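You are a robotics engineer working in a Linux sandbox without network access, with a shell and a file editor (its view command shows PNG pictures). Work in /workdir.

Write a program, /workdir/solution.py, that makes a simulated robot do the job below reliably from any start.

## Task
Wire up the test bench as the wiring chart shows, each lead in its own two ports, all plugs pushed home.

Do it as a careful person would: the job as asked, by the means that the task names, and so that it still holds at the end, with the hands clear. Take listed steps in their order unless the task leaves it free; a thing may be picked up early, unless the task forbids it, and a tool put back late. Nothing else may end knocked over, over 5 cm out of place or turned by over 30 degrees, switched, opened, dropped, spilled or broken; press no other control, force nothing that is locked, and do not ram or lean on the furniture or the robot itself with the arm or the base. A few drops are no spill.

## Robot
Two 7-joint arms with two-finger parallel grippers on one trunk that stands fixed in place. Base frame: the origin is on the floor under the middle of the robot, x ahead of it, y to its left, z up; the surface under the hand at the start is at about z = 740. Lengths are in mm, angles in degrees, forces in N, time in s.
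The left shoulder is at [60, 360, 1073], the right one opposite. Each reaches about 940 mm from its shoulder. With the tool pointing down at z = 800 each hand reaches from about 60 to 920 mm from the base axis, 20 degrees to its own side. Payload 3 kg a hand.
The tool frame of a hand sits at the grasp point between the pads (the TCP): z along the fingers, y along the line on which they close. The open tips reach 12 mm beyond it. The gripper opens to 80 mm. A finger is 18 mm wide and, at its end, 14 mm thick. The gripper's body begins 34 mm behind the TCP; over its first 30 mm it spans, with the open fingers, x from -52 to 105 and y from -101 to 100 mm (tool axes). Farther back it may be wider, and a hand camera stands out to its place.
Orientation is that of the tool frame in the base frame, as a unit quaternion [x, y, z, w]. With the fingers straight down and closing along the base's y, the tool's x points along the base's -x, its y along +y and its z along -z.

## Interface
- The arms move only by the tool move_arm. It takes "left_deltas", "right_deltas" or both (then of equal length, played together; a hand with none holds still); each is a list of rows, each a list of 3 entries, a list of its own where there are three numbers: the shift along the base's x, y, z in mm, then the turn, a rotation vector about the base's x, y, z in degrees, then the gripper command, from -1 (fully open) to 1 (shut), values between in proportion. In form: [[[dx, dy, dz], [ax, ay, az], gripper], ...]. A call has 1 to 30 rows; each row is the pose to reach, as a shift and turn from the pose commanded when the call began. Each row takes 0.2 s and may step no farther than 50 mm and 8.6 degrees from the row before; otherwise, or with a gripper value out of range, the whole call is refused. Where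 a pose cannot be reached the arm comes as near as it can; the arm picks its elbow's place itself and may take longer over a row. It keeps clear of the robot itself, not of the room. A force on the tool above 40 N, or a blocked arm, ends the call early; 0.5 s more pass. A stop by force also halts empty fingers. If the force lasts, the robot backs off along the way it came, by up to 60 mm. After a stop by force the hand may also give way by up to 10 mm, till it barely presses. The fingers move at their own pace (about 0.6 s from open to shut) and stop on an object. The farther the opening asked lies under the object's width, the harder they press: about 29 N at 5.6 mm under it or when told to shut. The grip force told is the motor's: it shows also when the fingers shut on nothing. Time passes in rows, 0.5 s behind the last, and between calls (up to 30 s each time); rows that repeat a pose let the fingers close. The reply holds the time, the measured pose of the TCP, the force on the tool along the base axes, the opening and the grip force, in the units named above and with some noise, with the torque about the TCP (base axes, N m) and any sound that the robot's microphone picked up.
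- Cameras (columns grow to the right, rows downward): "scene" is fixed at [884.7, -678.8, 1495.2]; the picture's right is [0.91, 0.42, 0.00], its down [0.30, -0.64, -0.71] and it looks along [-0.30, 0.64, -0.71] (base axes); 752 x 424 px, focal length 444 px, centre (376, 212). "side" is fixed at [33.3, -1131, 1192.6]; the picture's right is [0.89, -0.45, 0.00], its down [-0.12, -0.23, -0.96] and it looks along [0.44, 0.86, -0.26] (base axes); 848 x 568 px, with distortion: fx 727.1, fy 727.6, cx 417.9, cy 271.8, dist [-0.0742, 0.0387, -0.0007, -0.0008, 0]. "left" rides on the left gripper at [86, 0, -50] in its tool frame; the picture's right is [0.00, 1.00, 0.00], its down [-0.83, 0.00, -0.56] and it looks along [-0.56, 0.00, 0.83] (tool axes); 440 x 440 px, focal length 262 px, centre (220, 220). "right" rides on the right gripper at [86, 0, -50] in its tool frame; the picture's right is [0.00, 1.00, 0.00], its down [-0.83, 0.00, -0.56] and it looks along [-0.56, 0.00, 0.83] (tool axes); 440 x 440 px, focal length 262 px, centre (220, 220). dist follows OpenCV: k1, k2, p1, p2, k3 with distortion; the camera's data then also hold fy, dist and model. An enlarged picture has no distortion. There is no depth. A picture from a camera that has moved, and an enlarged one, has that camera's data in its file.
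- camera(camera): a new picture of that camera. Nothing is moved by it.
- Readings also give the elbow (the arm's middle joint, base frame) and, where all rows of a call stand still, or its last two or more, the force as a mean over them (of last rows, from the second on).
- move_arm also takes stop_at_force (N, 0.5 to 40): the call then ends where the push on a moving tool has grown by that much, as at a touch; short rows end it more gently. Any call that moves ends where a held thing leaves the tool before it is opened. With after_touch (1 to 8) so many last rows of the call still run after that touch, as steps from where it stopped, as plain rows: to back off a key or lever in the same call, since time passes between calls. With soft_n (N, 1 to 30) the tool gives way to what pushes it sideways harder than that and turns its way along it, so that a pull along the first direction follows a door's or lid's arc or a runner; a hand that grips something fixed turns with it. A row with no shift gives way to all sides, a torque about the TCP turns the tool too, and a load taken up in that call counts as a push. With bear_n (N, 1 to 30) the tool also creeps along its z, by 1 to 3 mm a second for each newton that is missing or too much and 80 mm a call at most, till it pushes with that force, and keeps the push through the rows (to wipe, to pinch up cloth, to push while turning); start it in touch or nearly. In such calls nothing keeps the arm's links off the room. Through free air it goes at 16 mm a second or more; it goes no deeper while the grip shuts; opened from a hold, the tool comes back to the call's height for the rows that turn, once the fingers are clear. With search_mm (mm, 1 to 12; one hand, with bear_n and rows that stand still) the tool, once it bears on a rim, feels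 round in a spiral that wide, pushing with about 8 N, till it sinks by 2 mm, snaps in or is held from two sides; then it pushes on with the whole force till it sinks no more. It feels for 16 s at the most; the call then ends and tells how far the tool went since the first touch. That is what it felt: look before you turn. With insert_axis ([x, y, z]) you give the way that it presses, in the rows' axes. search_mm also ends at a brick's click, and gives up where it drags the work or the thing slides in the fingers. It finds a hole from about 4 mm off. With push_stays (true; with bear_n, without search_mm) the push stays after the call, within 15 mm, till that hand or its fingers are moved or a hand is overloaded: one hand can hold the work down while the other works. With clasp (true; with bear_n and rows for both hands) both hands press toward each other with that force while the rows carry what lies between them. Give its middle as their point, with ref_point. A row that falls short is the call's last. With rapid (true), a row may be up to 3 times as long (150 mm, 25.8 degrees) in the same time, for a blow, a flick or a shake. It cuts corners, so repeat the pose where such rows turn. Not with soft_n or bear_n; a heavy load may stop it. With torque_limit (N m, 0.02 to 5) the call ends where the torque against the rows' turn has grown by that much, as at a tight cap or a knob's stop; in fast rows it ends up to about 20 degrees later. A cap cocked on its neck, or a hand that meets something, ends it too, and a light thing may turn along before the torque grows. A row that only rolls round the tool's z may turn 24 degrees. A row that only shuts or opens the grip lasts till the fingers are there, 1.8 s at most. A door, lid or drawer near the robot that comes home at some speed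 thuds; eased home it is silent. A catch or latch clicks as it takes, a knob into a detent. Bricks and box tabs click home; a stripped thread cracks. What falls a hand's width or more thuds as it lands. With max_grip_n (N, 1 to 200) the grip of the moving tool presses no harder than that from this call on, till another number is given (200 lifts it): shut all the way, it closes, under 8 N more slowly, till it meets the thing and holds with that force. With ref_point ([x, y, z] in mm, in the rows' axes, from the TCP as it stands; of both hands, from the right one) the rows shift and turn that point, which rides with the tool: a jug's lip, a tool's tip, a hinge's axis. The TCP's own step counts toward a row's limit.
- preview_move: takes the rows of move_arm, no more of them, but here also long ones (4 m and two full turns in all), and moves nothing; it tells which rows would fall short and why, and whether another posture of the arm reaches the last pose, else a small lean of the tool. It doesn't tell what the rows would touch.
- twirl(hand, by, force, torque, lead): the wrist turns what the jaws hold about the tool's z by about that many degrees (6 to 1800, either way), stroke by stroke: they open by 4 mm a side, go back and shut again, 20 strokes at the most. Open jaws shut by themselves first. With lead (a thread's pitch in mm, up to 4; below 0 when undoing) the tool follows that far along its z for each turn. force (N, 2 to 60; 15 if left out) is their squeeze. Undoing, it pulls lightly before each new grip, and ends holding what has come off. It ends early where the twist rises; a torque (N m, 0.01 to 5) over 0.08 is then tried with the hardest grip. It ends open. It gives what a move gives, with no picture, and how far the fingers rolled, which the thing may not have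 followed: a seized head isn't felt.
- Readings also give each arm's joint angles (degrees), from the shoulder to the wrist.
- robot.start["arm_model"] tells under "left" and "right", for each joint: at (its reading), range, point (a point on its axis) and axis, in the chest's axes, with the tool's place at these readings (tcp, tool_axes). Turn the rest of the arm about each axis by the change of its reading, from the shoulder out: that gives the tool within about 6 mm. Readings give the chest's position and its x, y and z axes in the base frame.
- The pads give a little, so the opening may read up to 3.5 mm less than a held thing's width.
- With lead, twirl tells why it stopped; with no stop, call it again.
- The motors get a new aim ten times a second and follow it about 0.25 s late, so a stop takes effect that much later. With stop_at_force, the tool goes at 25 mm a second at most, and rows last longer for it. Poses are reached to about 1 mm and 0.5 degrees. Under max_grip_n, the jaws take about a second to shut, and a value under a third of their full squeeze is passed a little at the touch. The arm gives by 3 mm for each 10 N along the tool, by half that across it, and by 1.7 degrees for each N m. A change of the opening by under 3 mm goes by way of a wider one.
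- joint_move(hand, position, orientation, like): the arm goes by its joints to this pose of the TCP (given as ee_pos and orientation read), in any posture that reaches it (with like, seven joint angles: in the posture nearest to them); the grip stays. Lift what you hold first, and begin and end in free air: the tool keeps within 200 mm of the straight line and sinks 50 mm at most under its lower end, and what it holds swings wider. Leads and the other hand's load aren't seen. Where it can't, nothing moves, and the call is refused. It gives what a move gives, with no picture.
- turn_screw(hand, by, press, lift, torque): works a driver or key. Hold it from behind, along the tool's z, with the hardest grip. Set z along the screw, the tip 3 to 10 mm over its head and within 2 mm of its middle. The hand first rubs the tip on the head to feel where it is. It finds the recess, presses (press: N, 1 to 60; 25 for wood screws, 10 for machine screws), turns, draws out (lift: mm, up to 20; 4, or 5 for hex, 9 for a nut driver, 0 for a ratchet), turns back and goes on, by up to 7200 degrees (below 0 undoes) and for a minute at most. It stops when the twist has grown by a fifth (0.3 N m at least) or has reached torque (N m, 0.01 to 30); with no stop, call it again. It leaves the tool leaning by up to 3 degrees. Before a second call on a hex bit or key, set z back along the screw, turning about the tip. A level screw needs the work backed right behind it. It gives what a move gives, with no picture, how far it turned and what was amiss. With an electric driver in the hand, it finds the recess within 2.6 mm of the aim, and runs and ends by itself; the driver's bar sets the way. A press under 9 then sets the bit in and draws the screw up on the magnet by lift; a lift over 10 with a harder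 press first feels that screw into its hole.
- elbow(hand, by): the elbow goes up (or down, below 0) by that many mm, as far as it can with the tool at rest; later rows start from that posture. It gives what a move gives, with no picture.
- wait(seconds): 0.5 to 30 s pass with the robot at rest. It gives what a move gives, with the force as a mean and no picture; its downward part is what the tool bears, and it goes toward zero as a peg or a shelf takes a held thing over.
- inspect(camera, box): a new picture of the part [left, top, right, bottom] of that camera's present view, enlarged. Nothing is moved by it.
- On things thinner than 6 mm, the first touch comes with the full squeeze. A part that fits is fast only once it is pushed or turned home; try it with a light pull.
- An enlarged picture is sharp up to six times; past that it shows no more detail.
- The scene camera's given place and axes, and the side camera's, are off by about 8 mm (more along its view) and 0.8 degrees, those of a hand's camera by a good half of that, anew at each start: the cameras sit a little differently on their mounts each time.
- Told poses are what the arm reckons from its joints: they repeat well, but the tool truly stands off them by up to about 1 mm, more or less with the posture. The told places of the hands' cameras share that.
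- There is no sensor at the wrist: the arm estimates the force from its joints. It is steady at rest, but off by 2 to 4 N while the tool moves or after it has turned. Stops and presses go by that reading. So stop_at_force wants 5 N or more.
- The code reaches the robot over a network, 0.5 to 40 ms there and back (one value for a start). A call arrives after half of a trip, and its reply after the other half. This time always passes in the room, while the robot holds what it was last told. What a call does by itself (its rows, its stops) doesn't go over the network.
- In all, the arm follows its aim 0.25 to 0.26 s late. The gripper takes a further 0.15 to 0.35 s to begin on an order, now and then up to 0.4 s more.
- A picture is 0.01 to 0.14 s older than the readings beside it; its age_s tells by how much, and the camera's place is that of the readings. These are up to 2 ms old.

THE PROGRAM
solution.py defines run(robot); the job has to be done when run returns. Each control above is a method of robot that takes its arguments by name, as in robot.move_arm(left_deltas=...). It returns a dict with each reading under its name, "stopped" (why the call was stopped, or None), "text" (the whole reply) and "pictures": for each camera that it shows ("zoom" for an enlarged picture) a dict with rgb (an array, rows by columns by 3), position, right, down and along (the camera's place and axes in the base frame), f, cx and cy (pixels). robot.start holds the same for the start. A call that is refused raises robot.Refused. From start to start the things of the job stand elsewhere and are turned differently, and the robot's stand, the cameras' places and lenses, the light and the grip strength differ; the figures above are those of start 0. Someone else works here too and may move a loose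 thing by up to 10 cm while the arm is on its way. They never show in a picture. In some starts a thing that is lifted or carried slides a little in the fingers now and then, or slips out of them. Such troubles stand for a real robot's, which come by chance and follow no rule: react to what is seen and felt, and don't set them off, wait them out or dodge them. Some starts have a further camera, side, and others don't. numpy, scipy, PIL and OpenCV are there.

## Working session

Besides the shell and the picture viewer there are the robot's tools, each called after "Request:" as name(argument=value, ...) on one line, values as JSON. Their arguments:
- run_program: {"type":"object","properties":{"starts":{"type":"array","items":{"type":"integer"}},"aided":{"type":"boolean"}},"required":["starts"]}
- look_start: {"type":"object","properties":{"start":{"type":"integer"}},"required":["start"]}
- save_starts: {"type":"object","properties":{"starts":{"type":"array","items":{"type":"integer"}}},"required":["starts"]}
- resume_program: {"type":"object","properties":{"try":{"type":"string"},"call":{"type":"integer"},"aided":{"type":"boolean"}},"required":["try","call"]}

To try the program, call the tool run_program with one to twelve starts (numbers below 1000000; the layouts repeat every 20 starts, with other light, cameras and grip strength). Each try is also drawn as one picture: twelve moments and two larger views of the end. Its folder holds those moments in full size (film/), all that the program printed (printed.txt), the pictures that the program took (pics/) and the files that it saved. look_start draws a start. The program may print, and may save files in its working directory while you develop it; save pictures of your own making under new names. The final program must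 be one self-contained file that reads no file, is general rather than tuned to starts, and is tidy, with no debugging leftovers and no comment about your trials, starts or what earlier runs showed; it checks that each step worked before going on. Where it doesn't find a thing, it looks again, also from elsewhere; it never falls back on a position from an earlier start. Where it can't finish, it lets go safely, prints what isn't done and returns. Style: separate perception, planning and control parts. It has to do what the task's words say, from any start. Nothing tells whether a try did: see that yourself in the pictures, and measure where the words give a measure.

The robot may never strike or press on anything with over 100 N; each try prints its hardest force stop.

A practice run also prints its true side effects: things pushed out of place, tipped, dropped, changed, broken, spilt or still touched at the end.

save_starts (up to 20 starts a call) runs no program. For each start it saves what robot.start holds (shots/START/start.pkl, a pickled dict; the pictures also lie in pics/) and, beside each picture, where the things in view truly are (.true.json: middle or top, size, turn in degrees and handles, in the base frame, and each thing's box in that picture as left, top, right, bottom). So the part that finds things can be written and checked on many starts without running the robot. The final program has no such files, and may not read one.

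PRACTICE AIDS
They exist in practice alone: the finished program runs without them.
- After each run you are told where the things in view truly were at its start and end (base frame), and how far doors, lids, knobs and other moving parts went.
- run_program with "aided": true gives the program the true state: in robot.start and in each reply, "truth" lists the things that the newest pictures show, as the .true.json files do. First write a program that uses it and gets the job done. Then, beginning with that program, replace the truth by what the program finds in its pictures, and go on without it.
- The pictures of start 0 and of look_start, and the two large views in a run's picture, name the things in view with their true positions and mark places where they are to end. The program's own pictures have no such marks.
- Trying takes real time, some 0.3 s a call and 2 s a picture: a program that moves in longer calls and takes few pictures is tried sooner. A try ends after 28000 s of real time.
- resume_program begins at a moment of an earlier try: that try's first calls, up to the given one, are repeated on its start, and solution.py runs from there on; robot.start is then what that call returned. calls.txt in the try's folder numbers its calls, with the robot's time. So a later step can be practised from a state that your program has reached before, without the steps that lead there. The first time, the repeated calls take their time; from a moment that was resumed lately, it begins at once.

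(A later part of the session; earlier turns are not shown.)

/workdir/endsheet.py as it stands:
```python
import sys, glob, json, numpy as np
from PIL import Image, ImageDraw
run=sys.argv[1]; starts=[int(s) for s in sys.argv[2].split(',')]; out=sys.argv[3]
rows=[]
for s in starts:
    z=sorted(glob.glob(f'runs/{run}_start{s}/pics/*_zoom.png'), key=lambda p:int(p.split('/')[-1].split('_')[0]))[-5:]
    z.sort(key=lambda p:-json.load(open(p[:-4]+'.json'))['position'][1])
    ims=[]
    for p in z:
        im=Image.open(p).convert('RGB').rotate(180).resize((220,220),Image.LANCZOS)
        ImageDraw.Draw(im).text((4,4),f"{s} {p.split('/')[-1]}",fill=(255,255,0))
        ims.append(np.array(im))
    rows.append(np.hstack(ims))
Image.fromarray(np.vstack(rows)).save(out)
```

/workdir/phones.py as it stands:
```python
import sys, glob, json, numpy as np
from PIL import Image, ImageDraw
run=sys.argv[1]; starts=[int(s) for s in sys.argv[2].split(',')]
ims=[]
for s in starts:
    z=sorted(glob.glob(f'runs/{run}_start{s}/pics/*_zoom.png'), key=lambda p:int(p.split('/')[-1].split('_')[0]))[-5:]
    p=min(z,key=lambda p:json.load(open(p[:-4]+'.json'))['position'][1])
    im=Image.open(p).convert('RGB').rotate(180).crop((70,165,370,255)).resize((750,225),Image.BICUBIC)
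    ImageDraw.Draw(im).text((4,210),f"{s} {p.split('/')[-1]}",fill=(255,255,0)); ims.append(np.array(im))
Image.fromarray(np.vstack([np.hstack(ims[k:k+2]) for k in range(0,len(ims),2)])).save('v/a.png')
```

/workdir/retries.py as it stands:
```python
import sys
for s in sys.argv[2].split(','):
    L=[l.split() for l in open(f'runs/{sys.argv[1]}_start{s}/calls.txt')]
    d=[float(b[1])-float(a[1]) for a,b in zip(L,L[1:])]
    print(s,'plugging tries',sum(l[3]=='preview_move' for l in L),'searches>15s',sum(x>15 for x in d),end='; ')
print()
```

Request:
run_program(starts=[210,211,212,213,214,215,216,217,218,219])

```text
start 210: the program ran to its end; ended at 629 s after 352 calls; force stops 0; side effects: none; picture: runs/039_start210/film.png
truly, at the start (base frame, mm): black lead middle [541.0, 440.0, 743.0]; black plug middle [652.0, 389.0, 745.0], turned -127.0 degrees; black plug middle [621.0, 348.0, 745.0], turned -127.0 degrees; red lead middle [559.0, 320.0, 743.0]; red plug middle [684.0, 307.0, 745.0], turned -121.0 degrees; red plug middle [657.0, 263.0, 745.0], turned -121.0 degrees; blue lead middle [486.0, 108.0, 743.0]; blue plug middle [592.0, 167.0, 745.0], turned -73.0 degrees; blue plug middle [607.0, 117.0, 745.0], turned -73.0 degrees; yellow lead middle [515.0, -28.0, 743.0]; yellow plug middle [614.0, 43.0, 745.0], turned -67.0 degrees; yellow plug middle [634.0, -5.0, 745.0], turned -67.0 degrees; white lead middle [492.0, -162.0, 742.0]; white plug middle [581.0, -84.0, 744.0], turned -62.0 degrees; white plug middle [606.0, -130.0, 743.0], turned -62.0 degrees; green lead middle [456.0, -236.0, 745.0]
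truly, at the end (base frame, mm): black lead middle [591.0, 359.0, 755.0]; black plug middle [707.0, 420.0, 770.0], turned -90.0 degrees; black plug middle [707.0, 288.0, 770.0], turned -90.0 degrees; red lead middle [593.0, 301.0, 754.0]; red plug middle [707.0, 380.0, 770.0], turned -90.0 degrees; red plug middle [707.0, 250.0, 770.0], turned -90.0 degrees; blue lead middle [657.0, 77.0, 772.0]; blue plug middle [707.0, 190.0, 770.0], turned -90.0 degrees; blue plug middle [729.0, 66.0, 783.0], turned 94.0 degrees; yellow lead middle [663.0, 37.0, 772.0]; yellow plug middle [707.0, 152.0, 770.0], turned -90.0 degrees; yellow plug middle [729.0, 34.0, 783.0], turned 84.0 degrees; white lead middle [595.0, -133.0, 754.0]; white plug middle [705.0, -52.0, 770.0], turned -90.0 degrees; white plug middle [707.0, -219.0, 769.0], turned -90.0 degrees; green lead middle [598.0, -188.0, 755.0]

start 211: the program ran to its end; ended at 659 s after 374 calls; force stops 0; side effects: none; picture: runs/039_start211/film.png
truly, at the start (base frame, mm): black lead middle [531.0, 250.0, 744.0]; black plug middle [638.0, 305.0, 745.0], turned -78.0 degrees; black plug middle [652.0, 256.0, 745.0], turned -78.0 degrees; red lead middle [546.0, 223.0, 743.0]; red plug middle [669.0, 201.0, 745.0], turned -112.0 degrees; red plug middle [642.0, 155.0, 745.0], turned -106.0 degrees; blue lead middle [572.0, 34.0, 743.0]; blue plug middle [687.0, 69.0, 745.0], turned -87.0 degrees; blue plug middle [692.0, 17.0, 745.0], turned -86.0 degrees; yellow lead middle [488.0, 21.0, 744.0]; yellow plug middle [601.0, -18.0, 746.0], turned -120.0 degrees; yellow plug middle [577.0, -63.0, 745.0], turned -122.0 degrees; white lead middle [570.0, -122.0, 744.0]; white plug middle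 [688.0, -95.0, 744.0], turned -99.0 degrees; white plug middle [681.0, -147.0, 743.0], turned -99.0 degrees; green lead middle [571.0, -193.0, 742.0]
truly, at the end (base frame, mm): black lead middle [592.0, 259.0, 754.0]; black plug middle [708.0, 320.0, 770.0], turned -90.0 degrees; black plug middle [708.0, 188.0, 770.0], turned -90.0 degrees; red lead middle [593.0, 219.0, 752.0]; red plug middle [707.0, 280.0, 770.0], turned -90.0 degrees; red plug middle [708.0, 150.0, 770.0], turned -90.0 degrees; blue lead middle [670.0, -29.0, 766.0]; blue plug middle [708.0, 90.0, 770.0], turned -90.0 degrees; blue plug middle [730.0, -34.0, 783.0], turned 87.0 degrees; yellow lead middle [664.0, -62.0, 771.0]; yellow plug middle [707.0, 52.0, 770.0], turned -90.0 degrees; yellow plug middle [730.0, -66.0, 783.0], turned 88.0 degrees; white lead middle [596.0, -247.0, 756.0]; white plug middle [705.0, -152.0, 770.0], turned -90.0 degrees; white plug middle [707.0, -319.0, 769.0], turned -90.0 degrees; green lead middle [598.0, -289.0, 754.0]

start 212: the program ran to its end; ended at 616 s after 337 calls; force stops 0; side effects: none; picture: runs/039_start212/film.png
truly, at the start (base frame, mm): black lead middle [398.0, 400.0, 743.0]; black plug middle [511.0, 445.0, 745.0], turned -81.0 degrees; black plug middle [519.0, 394.0, 745.0], turned -81.0 degrees; red lead middle [473.0, 316.0, 743.0]; red plug middle [592.0, 340.0, 745.0], turned -91.0 degrees; red plug middle [591.0, 288.0, 745.0], turned -91.0 degrees; blue lead middle [393.0, 152.0, 743.0]; blue plug middle [510.0, 184.0, 745.0], turned -87.0 degrees; blue plug middle [513.0, 133.0, 745.0], turned -87.0 degrees; yellow lead middle [460.0, 98.0, 743.0]; yellow plug middle [580.0, 134.0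, 745.0], turned -112.0 degrees; yellow plug middle [561.0, 86.0, 745.0], turned -112.0 degrees; white lead middle [394.0, -137.0, 742.0]; white plug middle [490.0, -68.0, 744.0], turned -67.0 degrees; white plug middle [510.0, -115.0, 743.0], turned -68.0 degrees; green lead middle [387.0, -185.0, 744.0]
truly, at the end (base frame, mm): black lead middle [491.0, 357.0, 755.0]; black plug middle [607.0, 420.0, 770.0], turned -90.0 degrees; black plug middle [608.0, 288.0, 770.0], turned -90.0 degrees; red lead middle [492.0, 308.0, 755.0]; red plug middle [608.0, 380.0, 770.0], turned -90.0 degrees; red plug middle [608.0, 250.0, 770.0], turned -90.0 degrees; blue lead middle [568.0, 70.0, 773.0]; blue plug middle [608.0, 190.0, 770.0], turned -90.0 degrees; blue plug middle [629.0, 66.0, 783.0], turned 97.0 degrees; yellow lead middle [620.0, 33.0, 771.0]; yellow plug middle [608.0, 152.0, 770.0], turned -90.0 degrees; yellow plug middle [629.0, 34.0, 783.0], turned 93.0 degrees; white lead middle [495.0, -139.0, 754.0]; white plug middle [606.0, -52.0, 770.0], turned -90.0 degrees; white plug middle [607.0, -219.0, 769.0], turned -90.0 degrees; green lead middle [498.0, -193.0, 753.0]

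start 213: the program ran to its end; ended at 777 s after 422 calls; force stops 0; side effects: none; picture: runs/039_start213/film.png
truly, at the start (base frame, mm): black lead middle [354.0, 289.0, 743.0]; black plug middle [470.0, 326.0, 745.0], turned -81.0 degrees; black plug middle [473.0, 283.0, 745.0], turned -82.0 degrees; red lead middle [444.0, 313.0, 743.0]; red plug middle [565.0, 301.0, 745.0], turned -109.0 degrees; red plug middle [548.0, 251.0, 745.0], turned -108.0 degrees; blue lead middle [400.0, 158.0, 744.0]; blue plug middle [509.0, 211.0, 745.0], turned -77.0 degrees; blue plug middle [521.0, 160.0, 745.0], turned -76.0 degrees; yellow lead middle [455.0, 106.0, 743.0]; yellow plug middle [576.0, 110.0, 745.0], turned -100.0 degrees; yellow plug middle [567.0, 59.0, 745.0], turned -100.0 degrees; white lead middle [450.0, -235.0, 742.0]; white plug middle [529.0, -148.0, 744.0], turned -55.0 degrees; white plug middle [559.0, -190.0, 743.0], turned -55.0 degrees; green lead middle [372.0, -330.0, 743.0]
truly, at the end (base frame, mm): black lead middle [492.0, 308.0, 754.0]; black plug middle [608.0, 370.0, 770.0], turned -89.0 degrees; black plug middle [608.0, 238.0, 770.0], turned -90.0 degrees; red lead middle [491.0, 261.0, 755.0]; red plug middle [608.0, 330.0, 770.0], turned -90.0 degrees; red plug middle [608.0, 200.0, 770.0], turned -90.0 degrees; blue lead middle [560.0, 25.0, 771.0]; blue plug middle [608.0, 140.0, 770.0], turned -90.0 degrees; blue plug middle [629.0, 16.0, 783.0], turned 87.0 degrees; yellow lead middle [547.0, -1.0, 771.0]; yellow plug middle [608.0, 102.0, 770.0], turned -90.0 degrees; yellow plug middle [629.0, -16.0, 783.0], turned 87.0 degrees; white lead middle [495.0, -182.0, 754.0]; white plug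 middle [605.0, -102.0, 770.0], turned -90.0 degrees; white plug middle [607.0, -269.0, 769.0], turned -90.0 degrees; green lead middle [498.0, -237.0, 755.0]

start 214: the program ran to its end; ended at 750 s after 433 calls; force stops 0; side effects: none; picture: runs/039_start214/film.png
truly, at the start (base frame, mm): black lead middle [377.0, 207.0, 744.0]; black plug middle [461.0, 297.0, 745.0], turned -57.0 degrees; black plug middle [488.0, 252.0, 745.0], turned -52.0 degrees; red lead middle [480.0, 194.0, 743.0]; red plug middle [567.0, 278.0, 745.0], turned -59.0 degrees; red plug middle [595.0, 234.0, 745.0], turned -59.0 degrees; blue lead middle [383.0, 42.0, 744.0]; blue plug middle [490.0, 100.0, 745.0], turned -73.0 degrees; blue plug middle [504.0, 51.0, 745.0], turned -74.0 degrees; yellow lead middle [443.0, 16.0, 743.0]; yellow plug middle [563.0, 6.0, 745.0], turned -107.0 degrees; yellow plug middle [548.0, -44.0, 745.0], turned -107.0 degrees; white lead middle [463.0, -107.0, 742.0]; white plug middle [573.0, -150.0, 744.0], turned -124.0 degrees; white plug middle [544.0, -193.0, 743.0], turned -124.0 degrees; green lead middle [382.0, -306.0, 742.0]
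truly, at the end (base frame, mm): black lead middle [492.0, 250.0, 753.0]; black plug middle [608.0, 320.0, 770.0], turned -90.0 degrees; black plug middle [608.0, 188.0, 770.0], turned -90.0 degrees; red lead middle [492.0, 226.0, 755.0]; red plug middle [608.0, 280.0, 770.0], turned -90.0 degrees; red plug middle [608.0, 150.0, 770.0], turned -89.0 degrees; blue lead middle [564.0, -27.0, 774.0]; blue plug middle [607.0, 90.0, 770.0], turned -90.0 degrees; blue plug middle [629.0, -34.0, 783.0], turned 94.0 degrees; yellow lead middle [546.0, -49.0, 770.0]; yellow plug middle [607.0, 52.0, 770.0], turned -90.0 degrees; yellow plug middle [629.0, -66.0, 783.0], turned 86.0 degrees; white lead middle [495.0, -237.0, 755.0]; white plug middle [605.0, -152.0, 770.0], turned -90.0 degrees; white plug middle [607.0, -319.0, 769.0], turned -90.0 degrees; green lead middle [498.0, -287.0, 754.0]

start 215: the program ran to its end; ended at 605 s after 332 calls; force stops 0; side effects: none; picture: runs/039_start215/film.png
truly, at the start (base frame, mm): black lead middle [491.0, 264.0, 743.0]; black plug middle [609.0, 294.0, 745.0], turned -88.0 degrees; black plug middle [610.0, 242.0, 745.0], turned -88.0 degrees; red lead middle [549.0, 130.0, 744.0]; red plug middle [654.0, 198.0, 745.0], turned -68.0 degrees; red plug middle [665.0, 147.0, 745.0], turned -68.0 degrees; blue lead middle [544.0, 41.0, 744.0]; blue plug middle [642.0, 98.0, 745.0], turned -72.0 degrees; blue plug middle [672.0, 53.0, 745.0], turned -74.0 degrees; yellow lead middle [554.0, 16.0, 746.0]; yellow plug middle [670.0, -38.0, 745.0], turned -126.0 degrees; yellow plug middle [628.0, -71.0, 745.0], turned -118.0 degrees; white lead middle [516.0, -97.0, 742.0]; white plug middle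 [626.0, -140.0, 744.0], turned -124.0 degrees; white plug middle [597.0, -183.0, 743.0], turned -124.0 degrees; green lead middle [571.0, -338.0, 742.0]
truly, at the end (base frame, mm): black lead middle [592.0, 261.0, 753.0]; black plug middle [708.0, 320.0, 770.0], turned -90.0 degrees; black plug middle [708.0, 188.0, 770.0], turned -90.0 degrees; red lead middle [609.0, 172.0, 756.0]; red plug middle [707.0, 280.0, 770.0], turned -90.0 degrees; red plug middle [707.0, 150.0, 770.0], turned -90.0 degrees; blue lead middle [638.0, 7.0, 786.0]; blue plug middle [707.0, 90.0, 770.0], turned -90.0 degrees; blue plug middle [729.0, -34.0, 783.0], turned 85.0 degrees; yellow lead middle [663.0, -63.0, 771.0]; yellow plug middle [707.0, 52.0, 770.0], turned -90.0 degrees; yellow plug middle [729.0, -66.0, 783.0], turned 81.0 degrees; white lead middle [595.0, -236.0, 755.0]; white plug middle [705.0, -152.0, 770.0], turned -90.0 degrees; white plug middle [707.0, -319.0, 769.0], turned -90.0 degrees; green lead middle [598.0, -294.0, 755.0]

start 216: the program ran to its end; ended at 595 s after 325 calls; force stops 0; side effects: none; picture: runs/039_start216/film.png
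truly, at the start (base frame, mm): black lead middle [500.0, 257.0, 743.0]; black plug middle [623.0, 257.0, 745.0], turned -103.0 degrees; black plug middle [609.0, 207.0, 745.0], turned -102.0 degrees; red lead middle [499.0, 186.0, 743.0]; red plug middle [611.0, 140.0, 745.0], turned -124.0 degrees; red plug middle [582.0, 96.0, 745.0], turned -124.0 degrees; blue lead middle [489.0, -3.0, 744.0]; blue plug middle [610.0, 22.0, 745.0], turned -90.0 degrees; blue plug middle [605.0, -31.0, 745.0], turned -88.0 degrees; yellow lead middle [543.0, -81.0, 743.0]; yellow plug middle [664.0, -85.0, 745.0], turned -104.0 degrees; yellow plug middle [652.0, -135.0, 745.0], turned -104.0 degrees; white lead middle [446.0, -273.0, 743.0]; white plug middle [549.0, -216.0, 744.0], turned -79.0 degrees; white plug middle [565.0, -268.0, 743.0], turned -72.0 degrees; green lead middle [441.0, -288.0, 743.0]
truly, at the end (base frame, mm): black lead middle [592.0, 209.0, 754.0]; black plug middle [708.0, 270.0, 770.0], turned -90.0 degrees; black plug middle [707.0, 138.0, 770.0], turned -90.0 degrees; red lead middle [591.0, 169.0, 755.0]; red plug middle [708.0, 230.0, 770.0], turned -90.0 degrees; red plug middle [708.0, 100.0, 770.0], turned -90.0 degrees; blue lead middle [655.0, -72.0, 772.0]; blue plug middle [707.0, 40.0, 770.0], turned -90.0 degrees; blue plug middle [730.0, -84.0, 783.0], turned 84.0 degrees; yellow lead middle [662.0, -113.0, 772.0]; yellow plug middle [707.0, 2.0, 770.0], turned -90.0 degrees; yellow plug middle [730.0, -116.0, 783.0], turned 87.0 degrees; white lead middle [596.0, -294.0, 754.0]; white plug middle [705.0, -202.0, 770.0], turned -90.0 degrees; white plug middle [707.0, -369.0, 769.0], turned -90.0 degrees; green lead middle [598.0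, -337.0, 755.0]

start 217: the program ran to its end; ended at 690 s after 380 calls; force stops 0; side effects: none; picture: runs/039_start217/film.png
truly, at the start (base frame, mm): black lead middle [459.0, 294.0, 743.0]; black plug middle [556.0, 361.0, 745.0], turned -70.0 degrees; black plug middle [582.0, 314.0, 745.0], turned -69.0 degrees; red lead middle [448.0, 253.0, 744.0]; red plug middle [569.0, 260.0, 745.0], turned -95.0 degrees; red plug middle [561.0, 210.0, 745.0], turned -98.0 degrees; blue lead middle [459.0, 60.0, 744.0]; blue plug middle [547.0, 144.0, 745.0], turned -59.0 degrees; blue plug middle [573.0, 99.0, 745.0], turned -58.0 degrees; yellow lead middle [527.0, 59.0, 747.0]; yellow plug middle [642.0, 99.0, 745.0], turned -84.0 degrees; yellow plug middle [647.0, 47.0, 745.0], turned -84.0 degrees; white lead middle [491.0, 5.0, 742.0]; white plug middle [610.0, 1.0, 744.0], turned -105.0 degrees; white plug middle [596.0, -49.0, 743.0], turned -103.0 degrees; green lead middle [479.0, -251.0, 743.0]
truly, at the end (base frame, mm): black lead middle [541.0, 301.0, 755.0]; black plug middle [658.0, 370.0, 770.0], turned -90.0 degrees; black plug middle [657.0, 238.0, 770.0], turned -90.0 degrees; red lead middle [541.0, 261.0, 754.0]; red plug middle [657.0, 330.0, 770.0], turned -90.0 degrees; red plug middle [657.0, 200.0, 770.0], turned -90.0 degrees; blue lead middle [606.0, 26.0, 772.0]; blue plug middle [657.0, 140.0, 770.0], turned -90.0 degrees; blue plug middle [679.0, 16.0, 783.0], turned 90.0 degrees; yellow lead middle [620.0, -15.0, 771.0]; yellow plug middle [657.0, 102.0, 770.0], turned -90.0 degrees; yellow plug middle [680.0, -16.0, 783.0], turned 84.0 degrees; white lead middle [545.0, -188.0, 755.0]; white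 plug middle [656.0, -102.0, 770.0], turned -90.0 degrees; white plug middle [657.0, -270.0, 769.0], turned -90.0 degrees; green lead middle [548.0, -236.0, 755.0]

start 218: the program ran to its end; ended at 672 s after 356 calls; force stops 0; side effects: none; picture: runs/039_start218/film.png
truly, at the start (base frame, mm): black lead middle [392.0, 249.0, 743.0]; black plug middle [484.0, 328.0, 745.0], turned -62.0 degrees; black plug middle [508.0, 282.0, 745.0], turned -62.0 degrees; red lead middle [449.0, 90.0, 743.0]; red plug middle [541.0, 167.0, 745.0], turned -64.0 degrees; red plug middle [568.0, 123.0, 745.0], turned -61.0 degrees; blue lead middle [425.0, 95.0, 745.0]; blue plug middle [540.0, 68.0, 745.0], turned -107.0 degrees; blue plug middle [522.0, 23.0, 745.0], turned -116.0 degrees; yellow lead middle [449.0, -89.0, 743.0]; yellow plug middle [564.0, -50.0, 745.0], turned -84.0 degrees; yellow plug middle [570.0, -102.0, 745.0], turned -84.0 degrees; white lead middle [338.0, -168.0, 742.0]; white plug middle [454.0, -146.0, 744.0], turned -92.0 degrees; white plug middle [453.0, -198.0, 743.0], turned -92.0 degrees; green lead middle [446.0, -184.0, 746.0]
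truly, at the end (base frame, mm): black lead middle [491.0, 251.0, 755.0]; black plug middle [608.0, 320.0, 770.0], turned -90.0 degrees; black plug middle [607.0, 188.0, 770.0], turned -90.0 degrees; red lead middle [494.0, 196.0, 753.0]; red plug middle [608.0, 280.0, 770.0], turned -90.0 degrees; red plug middle [607.0, 150.0, 770.0], turned -90.0 degrees; blue lead middle [552.0, -21.0, 770.0]; blue plug middle [607.0, 90.0, 770.0], turned -90.0 degrees; blue plug middle [629.0, -34.0, 783.0], turned 80.0 degrees; yellow lead middle [562.0, -62.0, 771.0]; yellow plug middle [607.0, 52.0, 770.0], turned -90.0 degrees; yellow plug middle [629.0, -66.0, 783.0], turned 82.0 degrees; white lead middle [495.0, -239.0, 755.0]; white plug middle [605.0, -152.0, 770.0], turned -90.0 degrees; white plug middle [607.0, -319.0, 769.0], turned -90.0 degrees; green lead middle [497.0, -292.0, 756.0]

start 219: the program ran to its end; ended at 674 s after 361 calls; force stops 0; side effects: none; picture: runs/039_start219/film.png
truly, at the start (base frame, mm): black lead middle [467.0, 340.0, 743.0]; black plug middle [548.0, 431.0, 745.0], turned -54.0 degrees; black plug middle [578.0, 389.0, 745.0], turned -54.0 degrees; red lead middle [416.0, 285.0, 744.0]; red plug middle [536.0, 301.0, 745.0], turned -95.0 degrees; red plug middle [532.0, 249.0, 745.0], turned -95.0 degrees; blue lead middle [475.0, 122.0, 743.0]; blue plug middle [594.0, 146.0, 745.0], turned -91.0 degrees; blue plug middle [593.0, 94.0, 745.0], turned -91.0 degrees; yellow lead middle [358.0, 6.0, 743.0]; yellow plug middle [467.0, 58.0, 745.0], turned -77.0 degrees; yellow plug middle [479.0, 8.0, 745.0], turned -77.0 degrees; white lead middle [479.0, -64.0, 742.0]; white plug middle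 [596.0, -79.0, 744.0], turned -110.0 degrees; white plug middle [579.0, -128.0, 743.0], turned -110.0 degrees; green lead middle [326.0, -200.0, 741.0]
truly, at the end (base frame, mm): black lead middle [491.0, 351.0, 755.0]; black plug middle [608.0, 420.0, 770.0], turned -90.0 degrees; black plug middle [607.0, 288.0, 770.0], turned -90.0 degrees; red lead middle [491.0, 311.0, 755.0]; red plug middle [608.0, 380.0, 770.0], turned -90.0 degrees; red plug middle [608.0, 250.0, 770.0], turned -90.0 degrees; blue lead middle [546.0, 91.0, 763.0]; blue plug middle [607.0, 190.0, 770.0], turned -90.0 degrees; blue plug middle [629.0, 66.0, 783.0], turned 83.0 degrees; yellow lead middle [557.0, 43.0, 770.0]; yellow plug middle [607.0, 152.0, 770.0], turned -90.0 degrees; yellow plug middle [630.0, 34.0, 783.0], turned 97.0 degrees; white lead middle [495.0, -132.0, 753.0]; white plug middle [605.0, -52.0, 770.0], turned -90.0 degrees; white plug middle [607.0, -219.0, 769.0], turned -91.0 degrees; green lead middle [498.0, -188.0, 755.0]
```

```bash
cd /workdir && S=210,211,212,213,214,215,216,217,218,219; python3 phones.py 039 $S; python3 endsheet.py 039 210,211,212,213,214 v/e1.png; python3 endsheet.py 039 215,216,217,218,219 v/e2.png; python3 retries.py 039 $S; wc -c runs/039_*/printed.txt; cmp solution.py runs/039_start210/solution.py && echo same; cmp solution.py /tmp/final_candidate.py && echo same2; ls runs/039_start210
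```

```text
210 plugging tries 14 searches>15s 0; 211 plugging tries 16 searches>15s 0; 212 plugging tries 14 searches>15s 0; 213 plugging tries 14 searches>15s 0; 214 plugging tries 14 searches>15s 0; 215 plugging tries 14 searches>15s 0; 216 plugging tries 14 searches>15s 0; 217 plugging tries 14 searches>15s 0; 218 plugging tries 15 searches>15s 2; 219 plugging tries 14 searches>15s 0; 
0 runs/039_start210/printed.txt
0 runs/039_start211/printed.txt
0 runs/039_start212/printed.txt
0 runs/039_start213/printed.txt
0 runs/039_start214/printed.txt
0 runs/039_start215/printed.txt
0 runs/039_start216/printed.txt
0 runs/039_start217/printed.txt
0 runs/039_start218/printed.txt
0 runs/039_start219/printed.txt
0 total
same
same2
calls.txt
film
film.png
pics
printed.txt
solution.py
```

View /workdir/v/a.png

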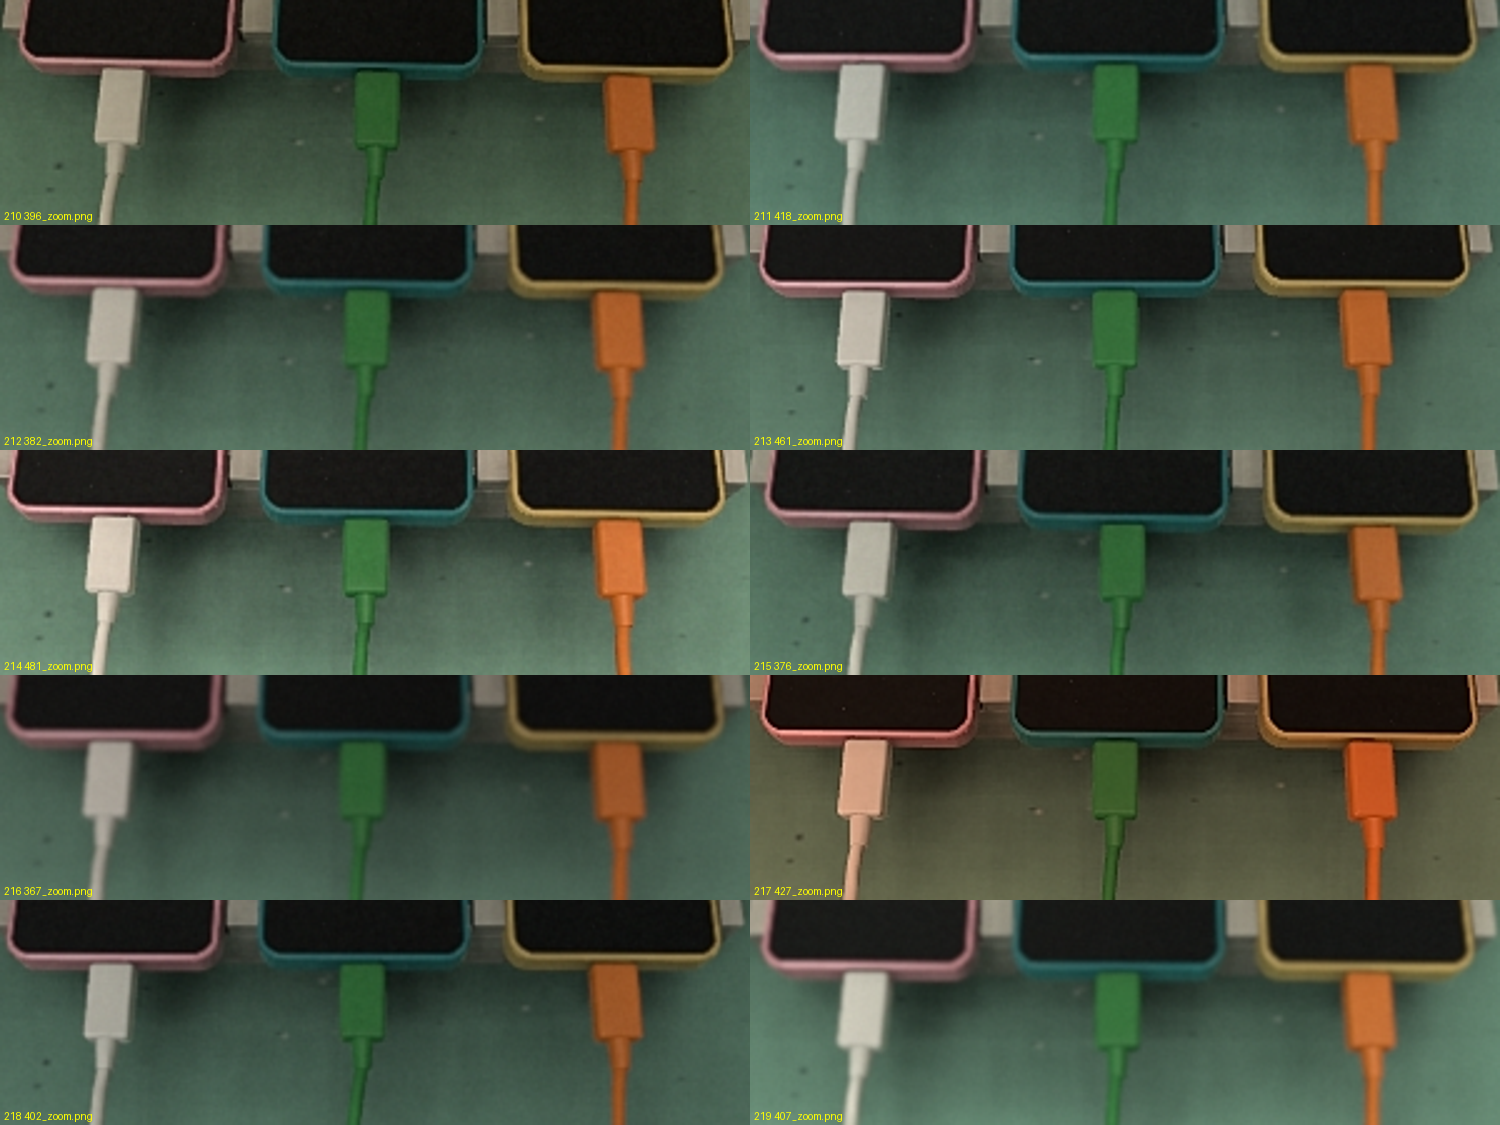

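View /workdir/v/e1.png

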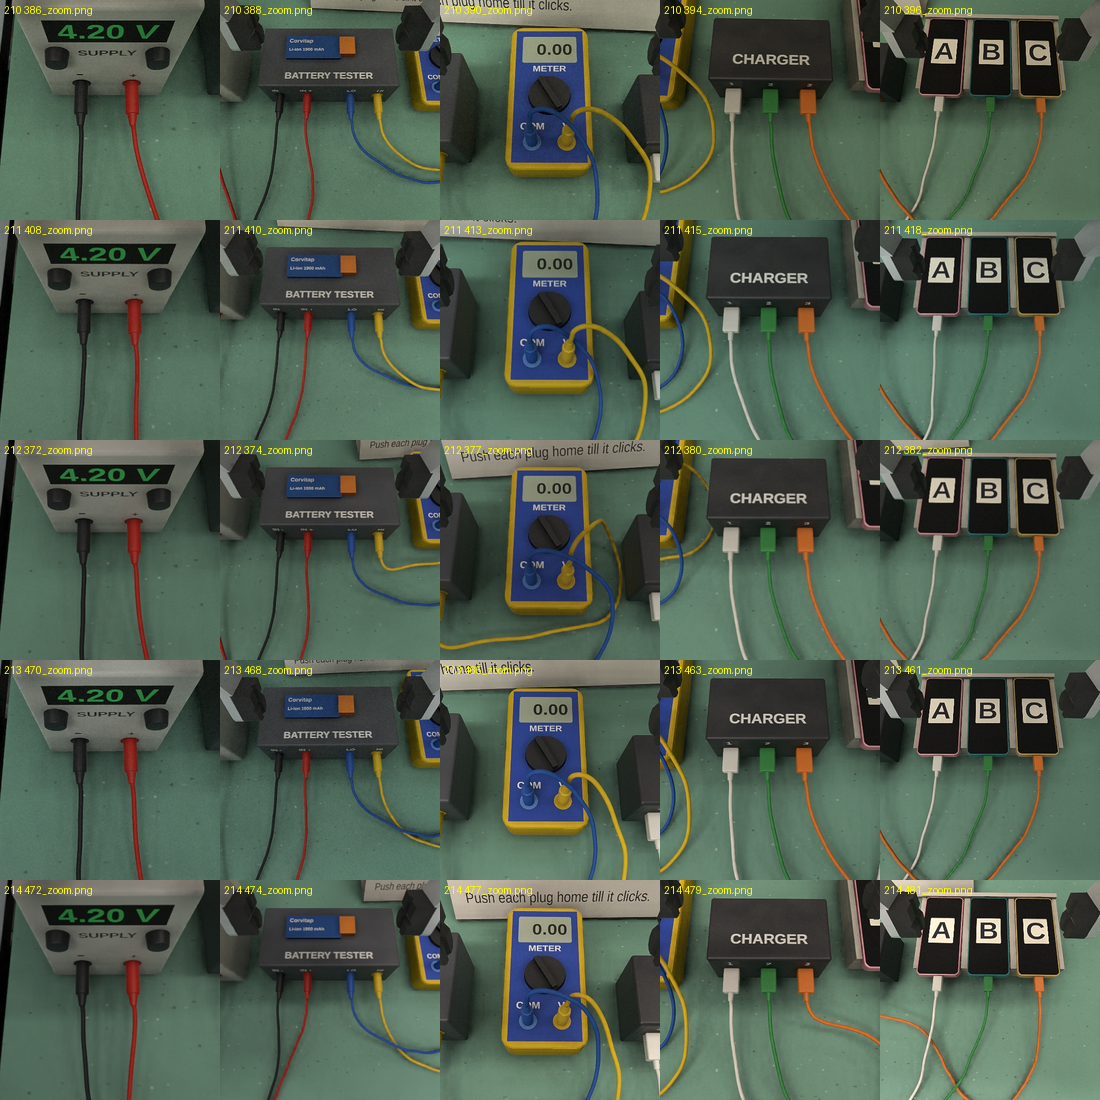

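View /workdir/v/e2.png

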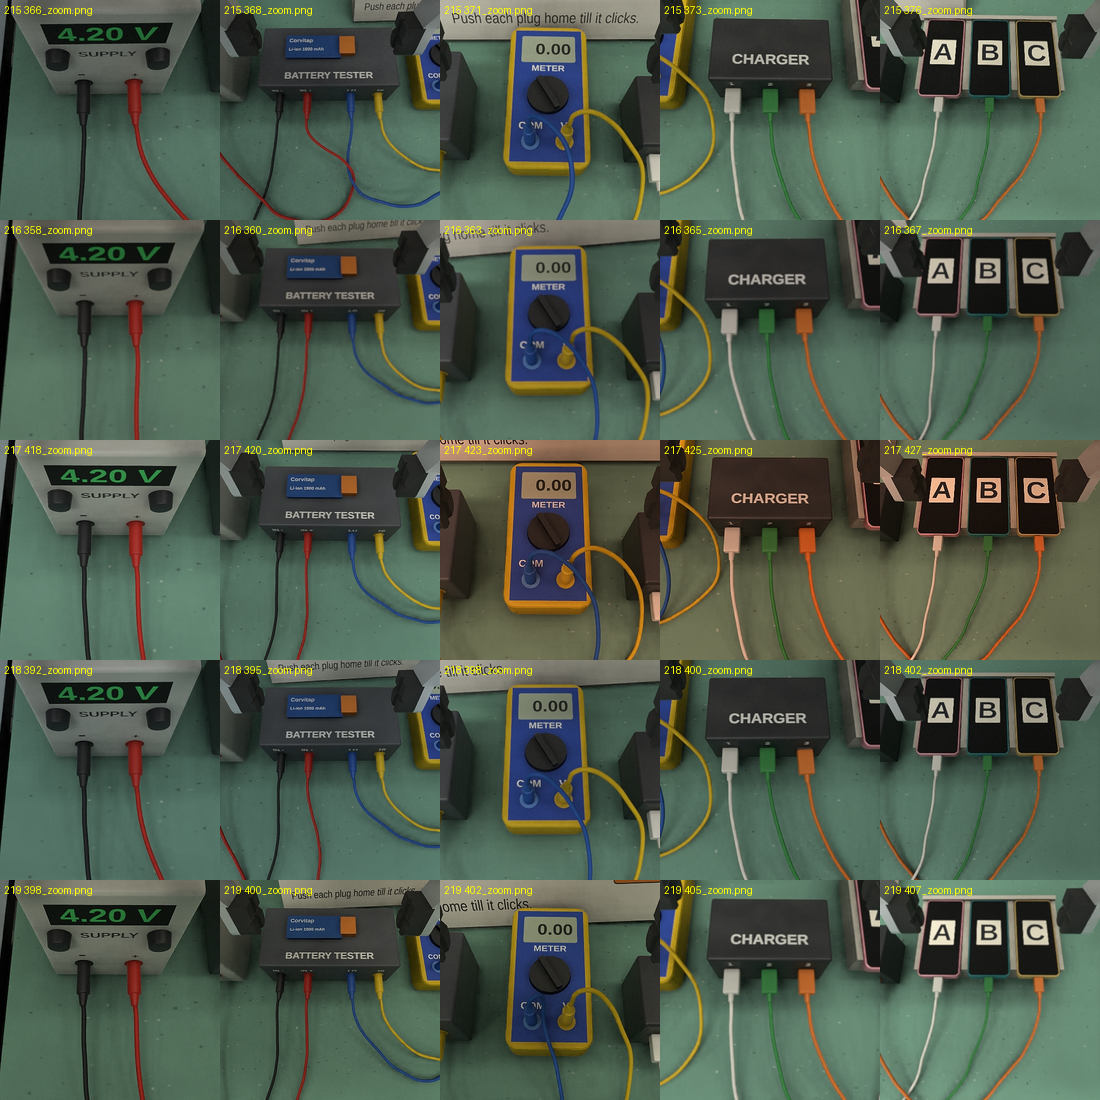

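```bash
cd /workdir && cat retries.py; for s in 211 218; do echo "== $s"; grep -n "search_mm" runs/039_start$s/calls.txt | cut -c1-230; done; echo; head -5 runs/039_start211/calls.txt | cut -c1-250
```

```text
import sys
for s in sys.argv[2].split(','):
    L=[l.split() for l in open(f'runs/{sys.argv[1]}_start{s}/calls.txt')]
    d=[float(b[1])-float(a[1]) for a,b in zip(L,L[1:])]
    print(s,'plugging tries',sum(l[3]=='preview_move' for l in L),'searches>15s',sum(x>15 for x in d),end='; ')
print()
== 211
== 218

1 2.9 s move_arm
2 4.6 s move_arm
3 4.6 s camera
4 5.8 s move_arm
5 5.8 s inspect
```

```bash
cd /workdir && wc -l solution.py && python3 -m py_compile solution.py && echo compiles; grep -nE "open\(|imread|np\.load|pickle|truth|imwrite|\.save\(|DEBUG|debug|TODO|start [0-9]|trial" solution.py; grep -nE "^(import|from) " solution.py; grep -n "print(" solution.py; sed -n 1,30p solution.py
```

```text
1872 solution.py
compiles
8:import functools
9:import itertools
10:from dataclasses import dataclass, field, replace
12:import cv2
13:import numpy as np
14:from scipy import ndimage
15:from scipy.optimize import least_squares, linear_sum_assignment
16:from scipy.sparse import csgraph
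17:from scipy.spatial import cKDTree, distance_matrix
18:from scipy.spatial.transform import Rotation
1867:        print(f"Stopped early ({type(problem).__name__}): {problem}.")
1870:        print("Not done: no lead is plugged in.")
1872:        print(f"Not done: the {port.colour} lead is not in {port.name}.")
"""Wires the test bench as its chart shows.

Perception: each hand camera is calibrated on its own finger pads, then finds the devices, the
chart and the plugs. Planning: picks the next plug and a grasp that clears the bench. Control:
grasps, carries and presses each plug home, and checks every step.
Lengths are in mm, angles in degrees, all in the base frame unless named otherwise.
"""
import functools
import itertools
from dataclasses import dataclass, field, replace

import cv2
import numpy as np
from scipy import ndimage
from scipy.optimize import least_squares, linear_sum_assignment
from scipy.sparse import csgraph
from scipy.spatial import cKDTree, distance_matrix
from scipy.spatial.transform import Rotation

# ----------------------------------------------------------------------------------------------
# Geometry
# ----------------------------------------------------------------------------------------------

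TABLE = 740.0
UP = np.array([0.0, 0.0, 1.0])
CAMERA_AT = np.array([86.0, 0.0, -50.0])
CAMERA_AXES = np.array([[0.0, 1.0, 0.0], [-0.8269, 0.0, -0.5623], [-0.5623, 0.0, 0.8269]]).T


def vec(*values):
```

```bash
cd /workdir && for s in 211 218; do echo "== $s"; python3 - <<EOF
L=[l.split() for l in open('runs/039_start$s/calls.txt')]
idx=[i for i,l in enumerate(L) if l[3]=='preview_move']
for a,b in zip(idx,idx[1:]+[len(L)]):
    seg=L[a:b]
    d=[(L[i][0],round(float(L[i][1])-float(L[i-1][1]),1)) for i in range(a,b) if float(L[i][1])-float(L[i-1][1])>8]
    print(L[a][0],L[a][1],'calls',b-a,'long',d)
EOF
done
```

```text
== 211
46 77.0 calls 16 long []
62 102.8 calls 16 long [('69', 8.7)]
78 133.7 calls 19 long []
97 165.6 calls 29 long []
126 215.5 calls 16 long []
142 242.2 calls 17 long []
159 272.4 calls 16 long []
175 298.8 calls 13 long []
188 317.0 calls 19 long [('198', 8.7)]
207 353.4 calls 16 long []
223 378.5 calls 16 long []
239 405.6 calls 16 long []
255 431.5 calls 37 long []
292 482.6 calls 32 long []
324 540.9 calls 19 long []
343 579.1 calls 32 long [('351', 8.9)]
== 218
59 99.1 calls 18 long []
77 131.0 calls 18 long []
95 161.3 calls 18 long []
113 195.9 calls 16 long []
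129 221.8 calls 29 long []
158 268.4 calls 17 long []
175 300.3 calls 16 long []
191 327.0 calls 16 long []
207 353.0 calls 16 long []
223 378.3 calls 16 long []
239 404.1 calls 16 long []
255 428.5 calls 19 long []
274 464.7 calls 21 long []
295 510.7 calls 27 long [('303', 17.3), ('307', 17.6)]
322 596.1 calls 35 long []
```

View /workdir/runs/039_start211/film.png

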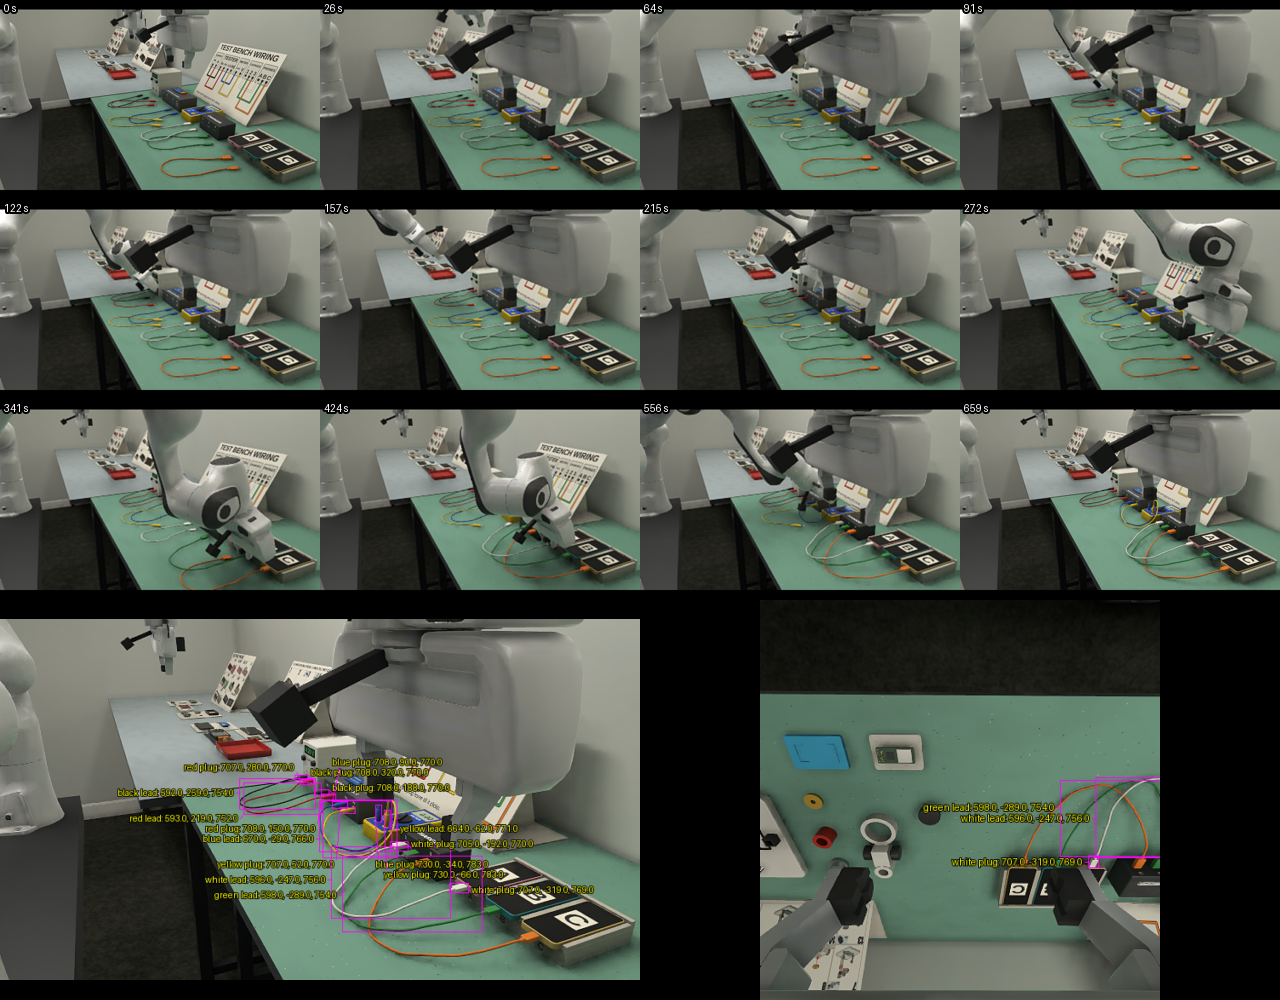

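View /workdir/runs/039_start218/film.png

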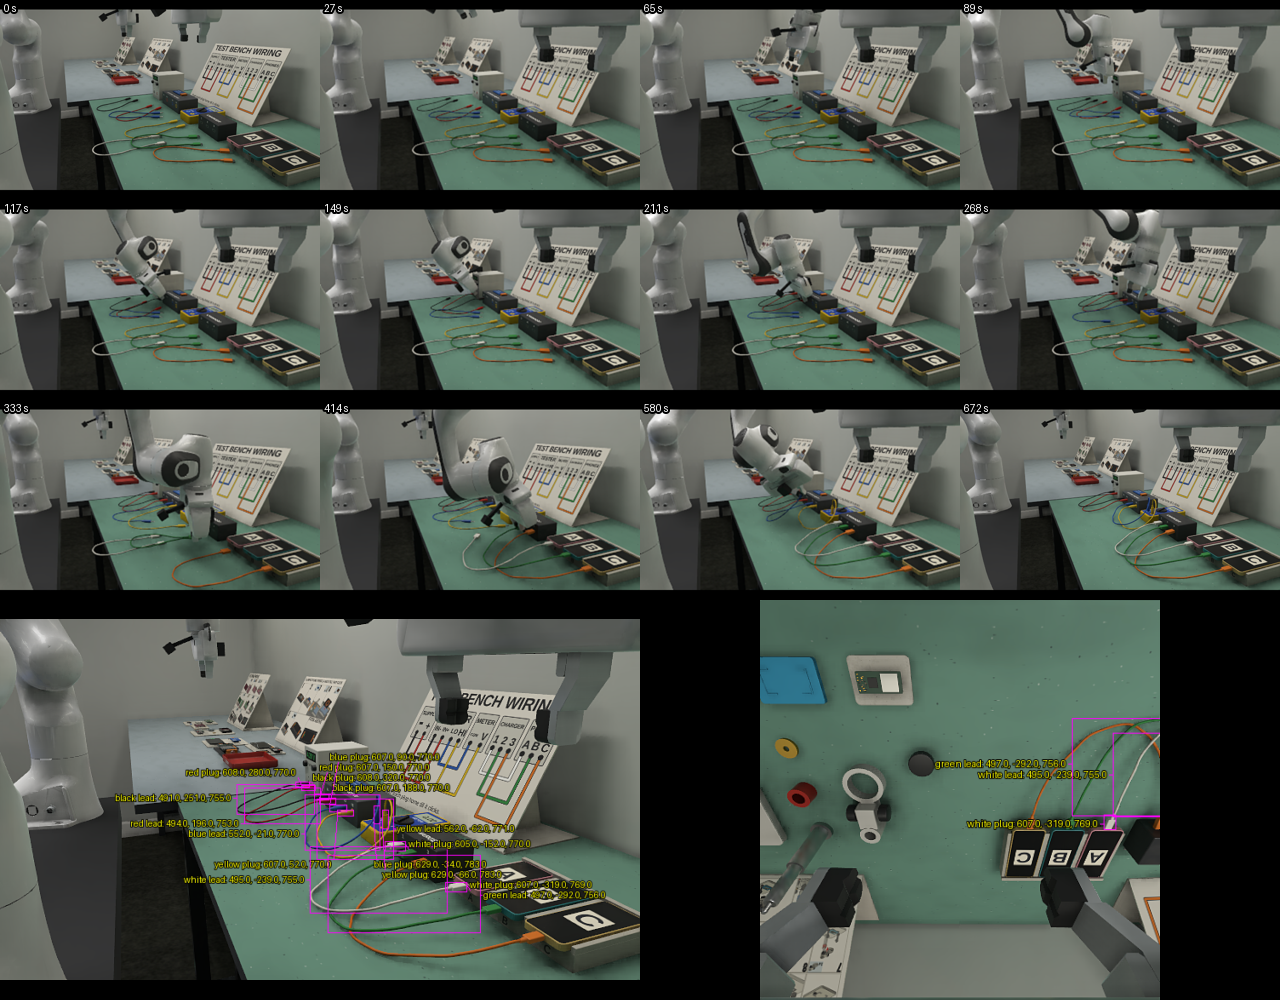

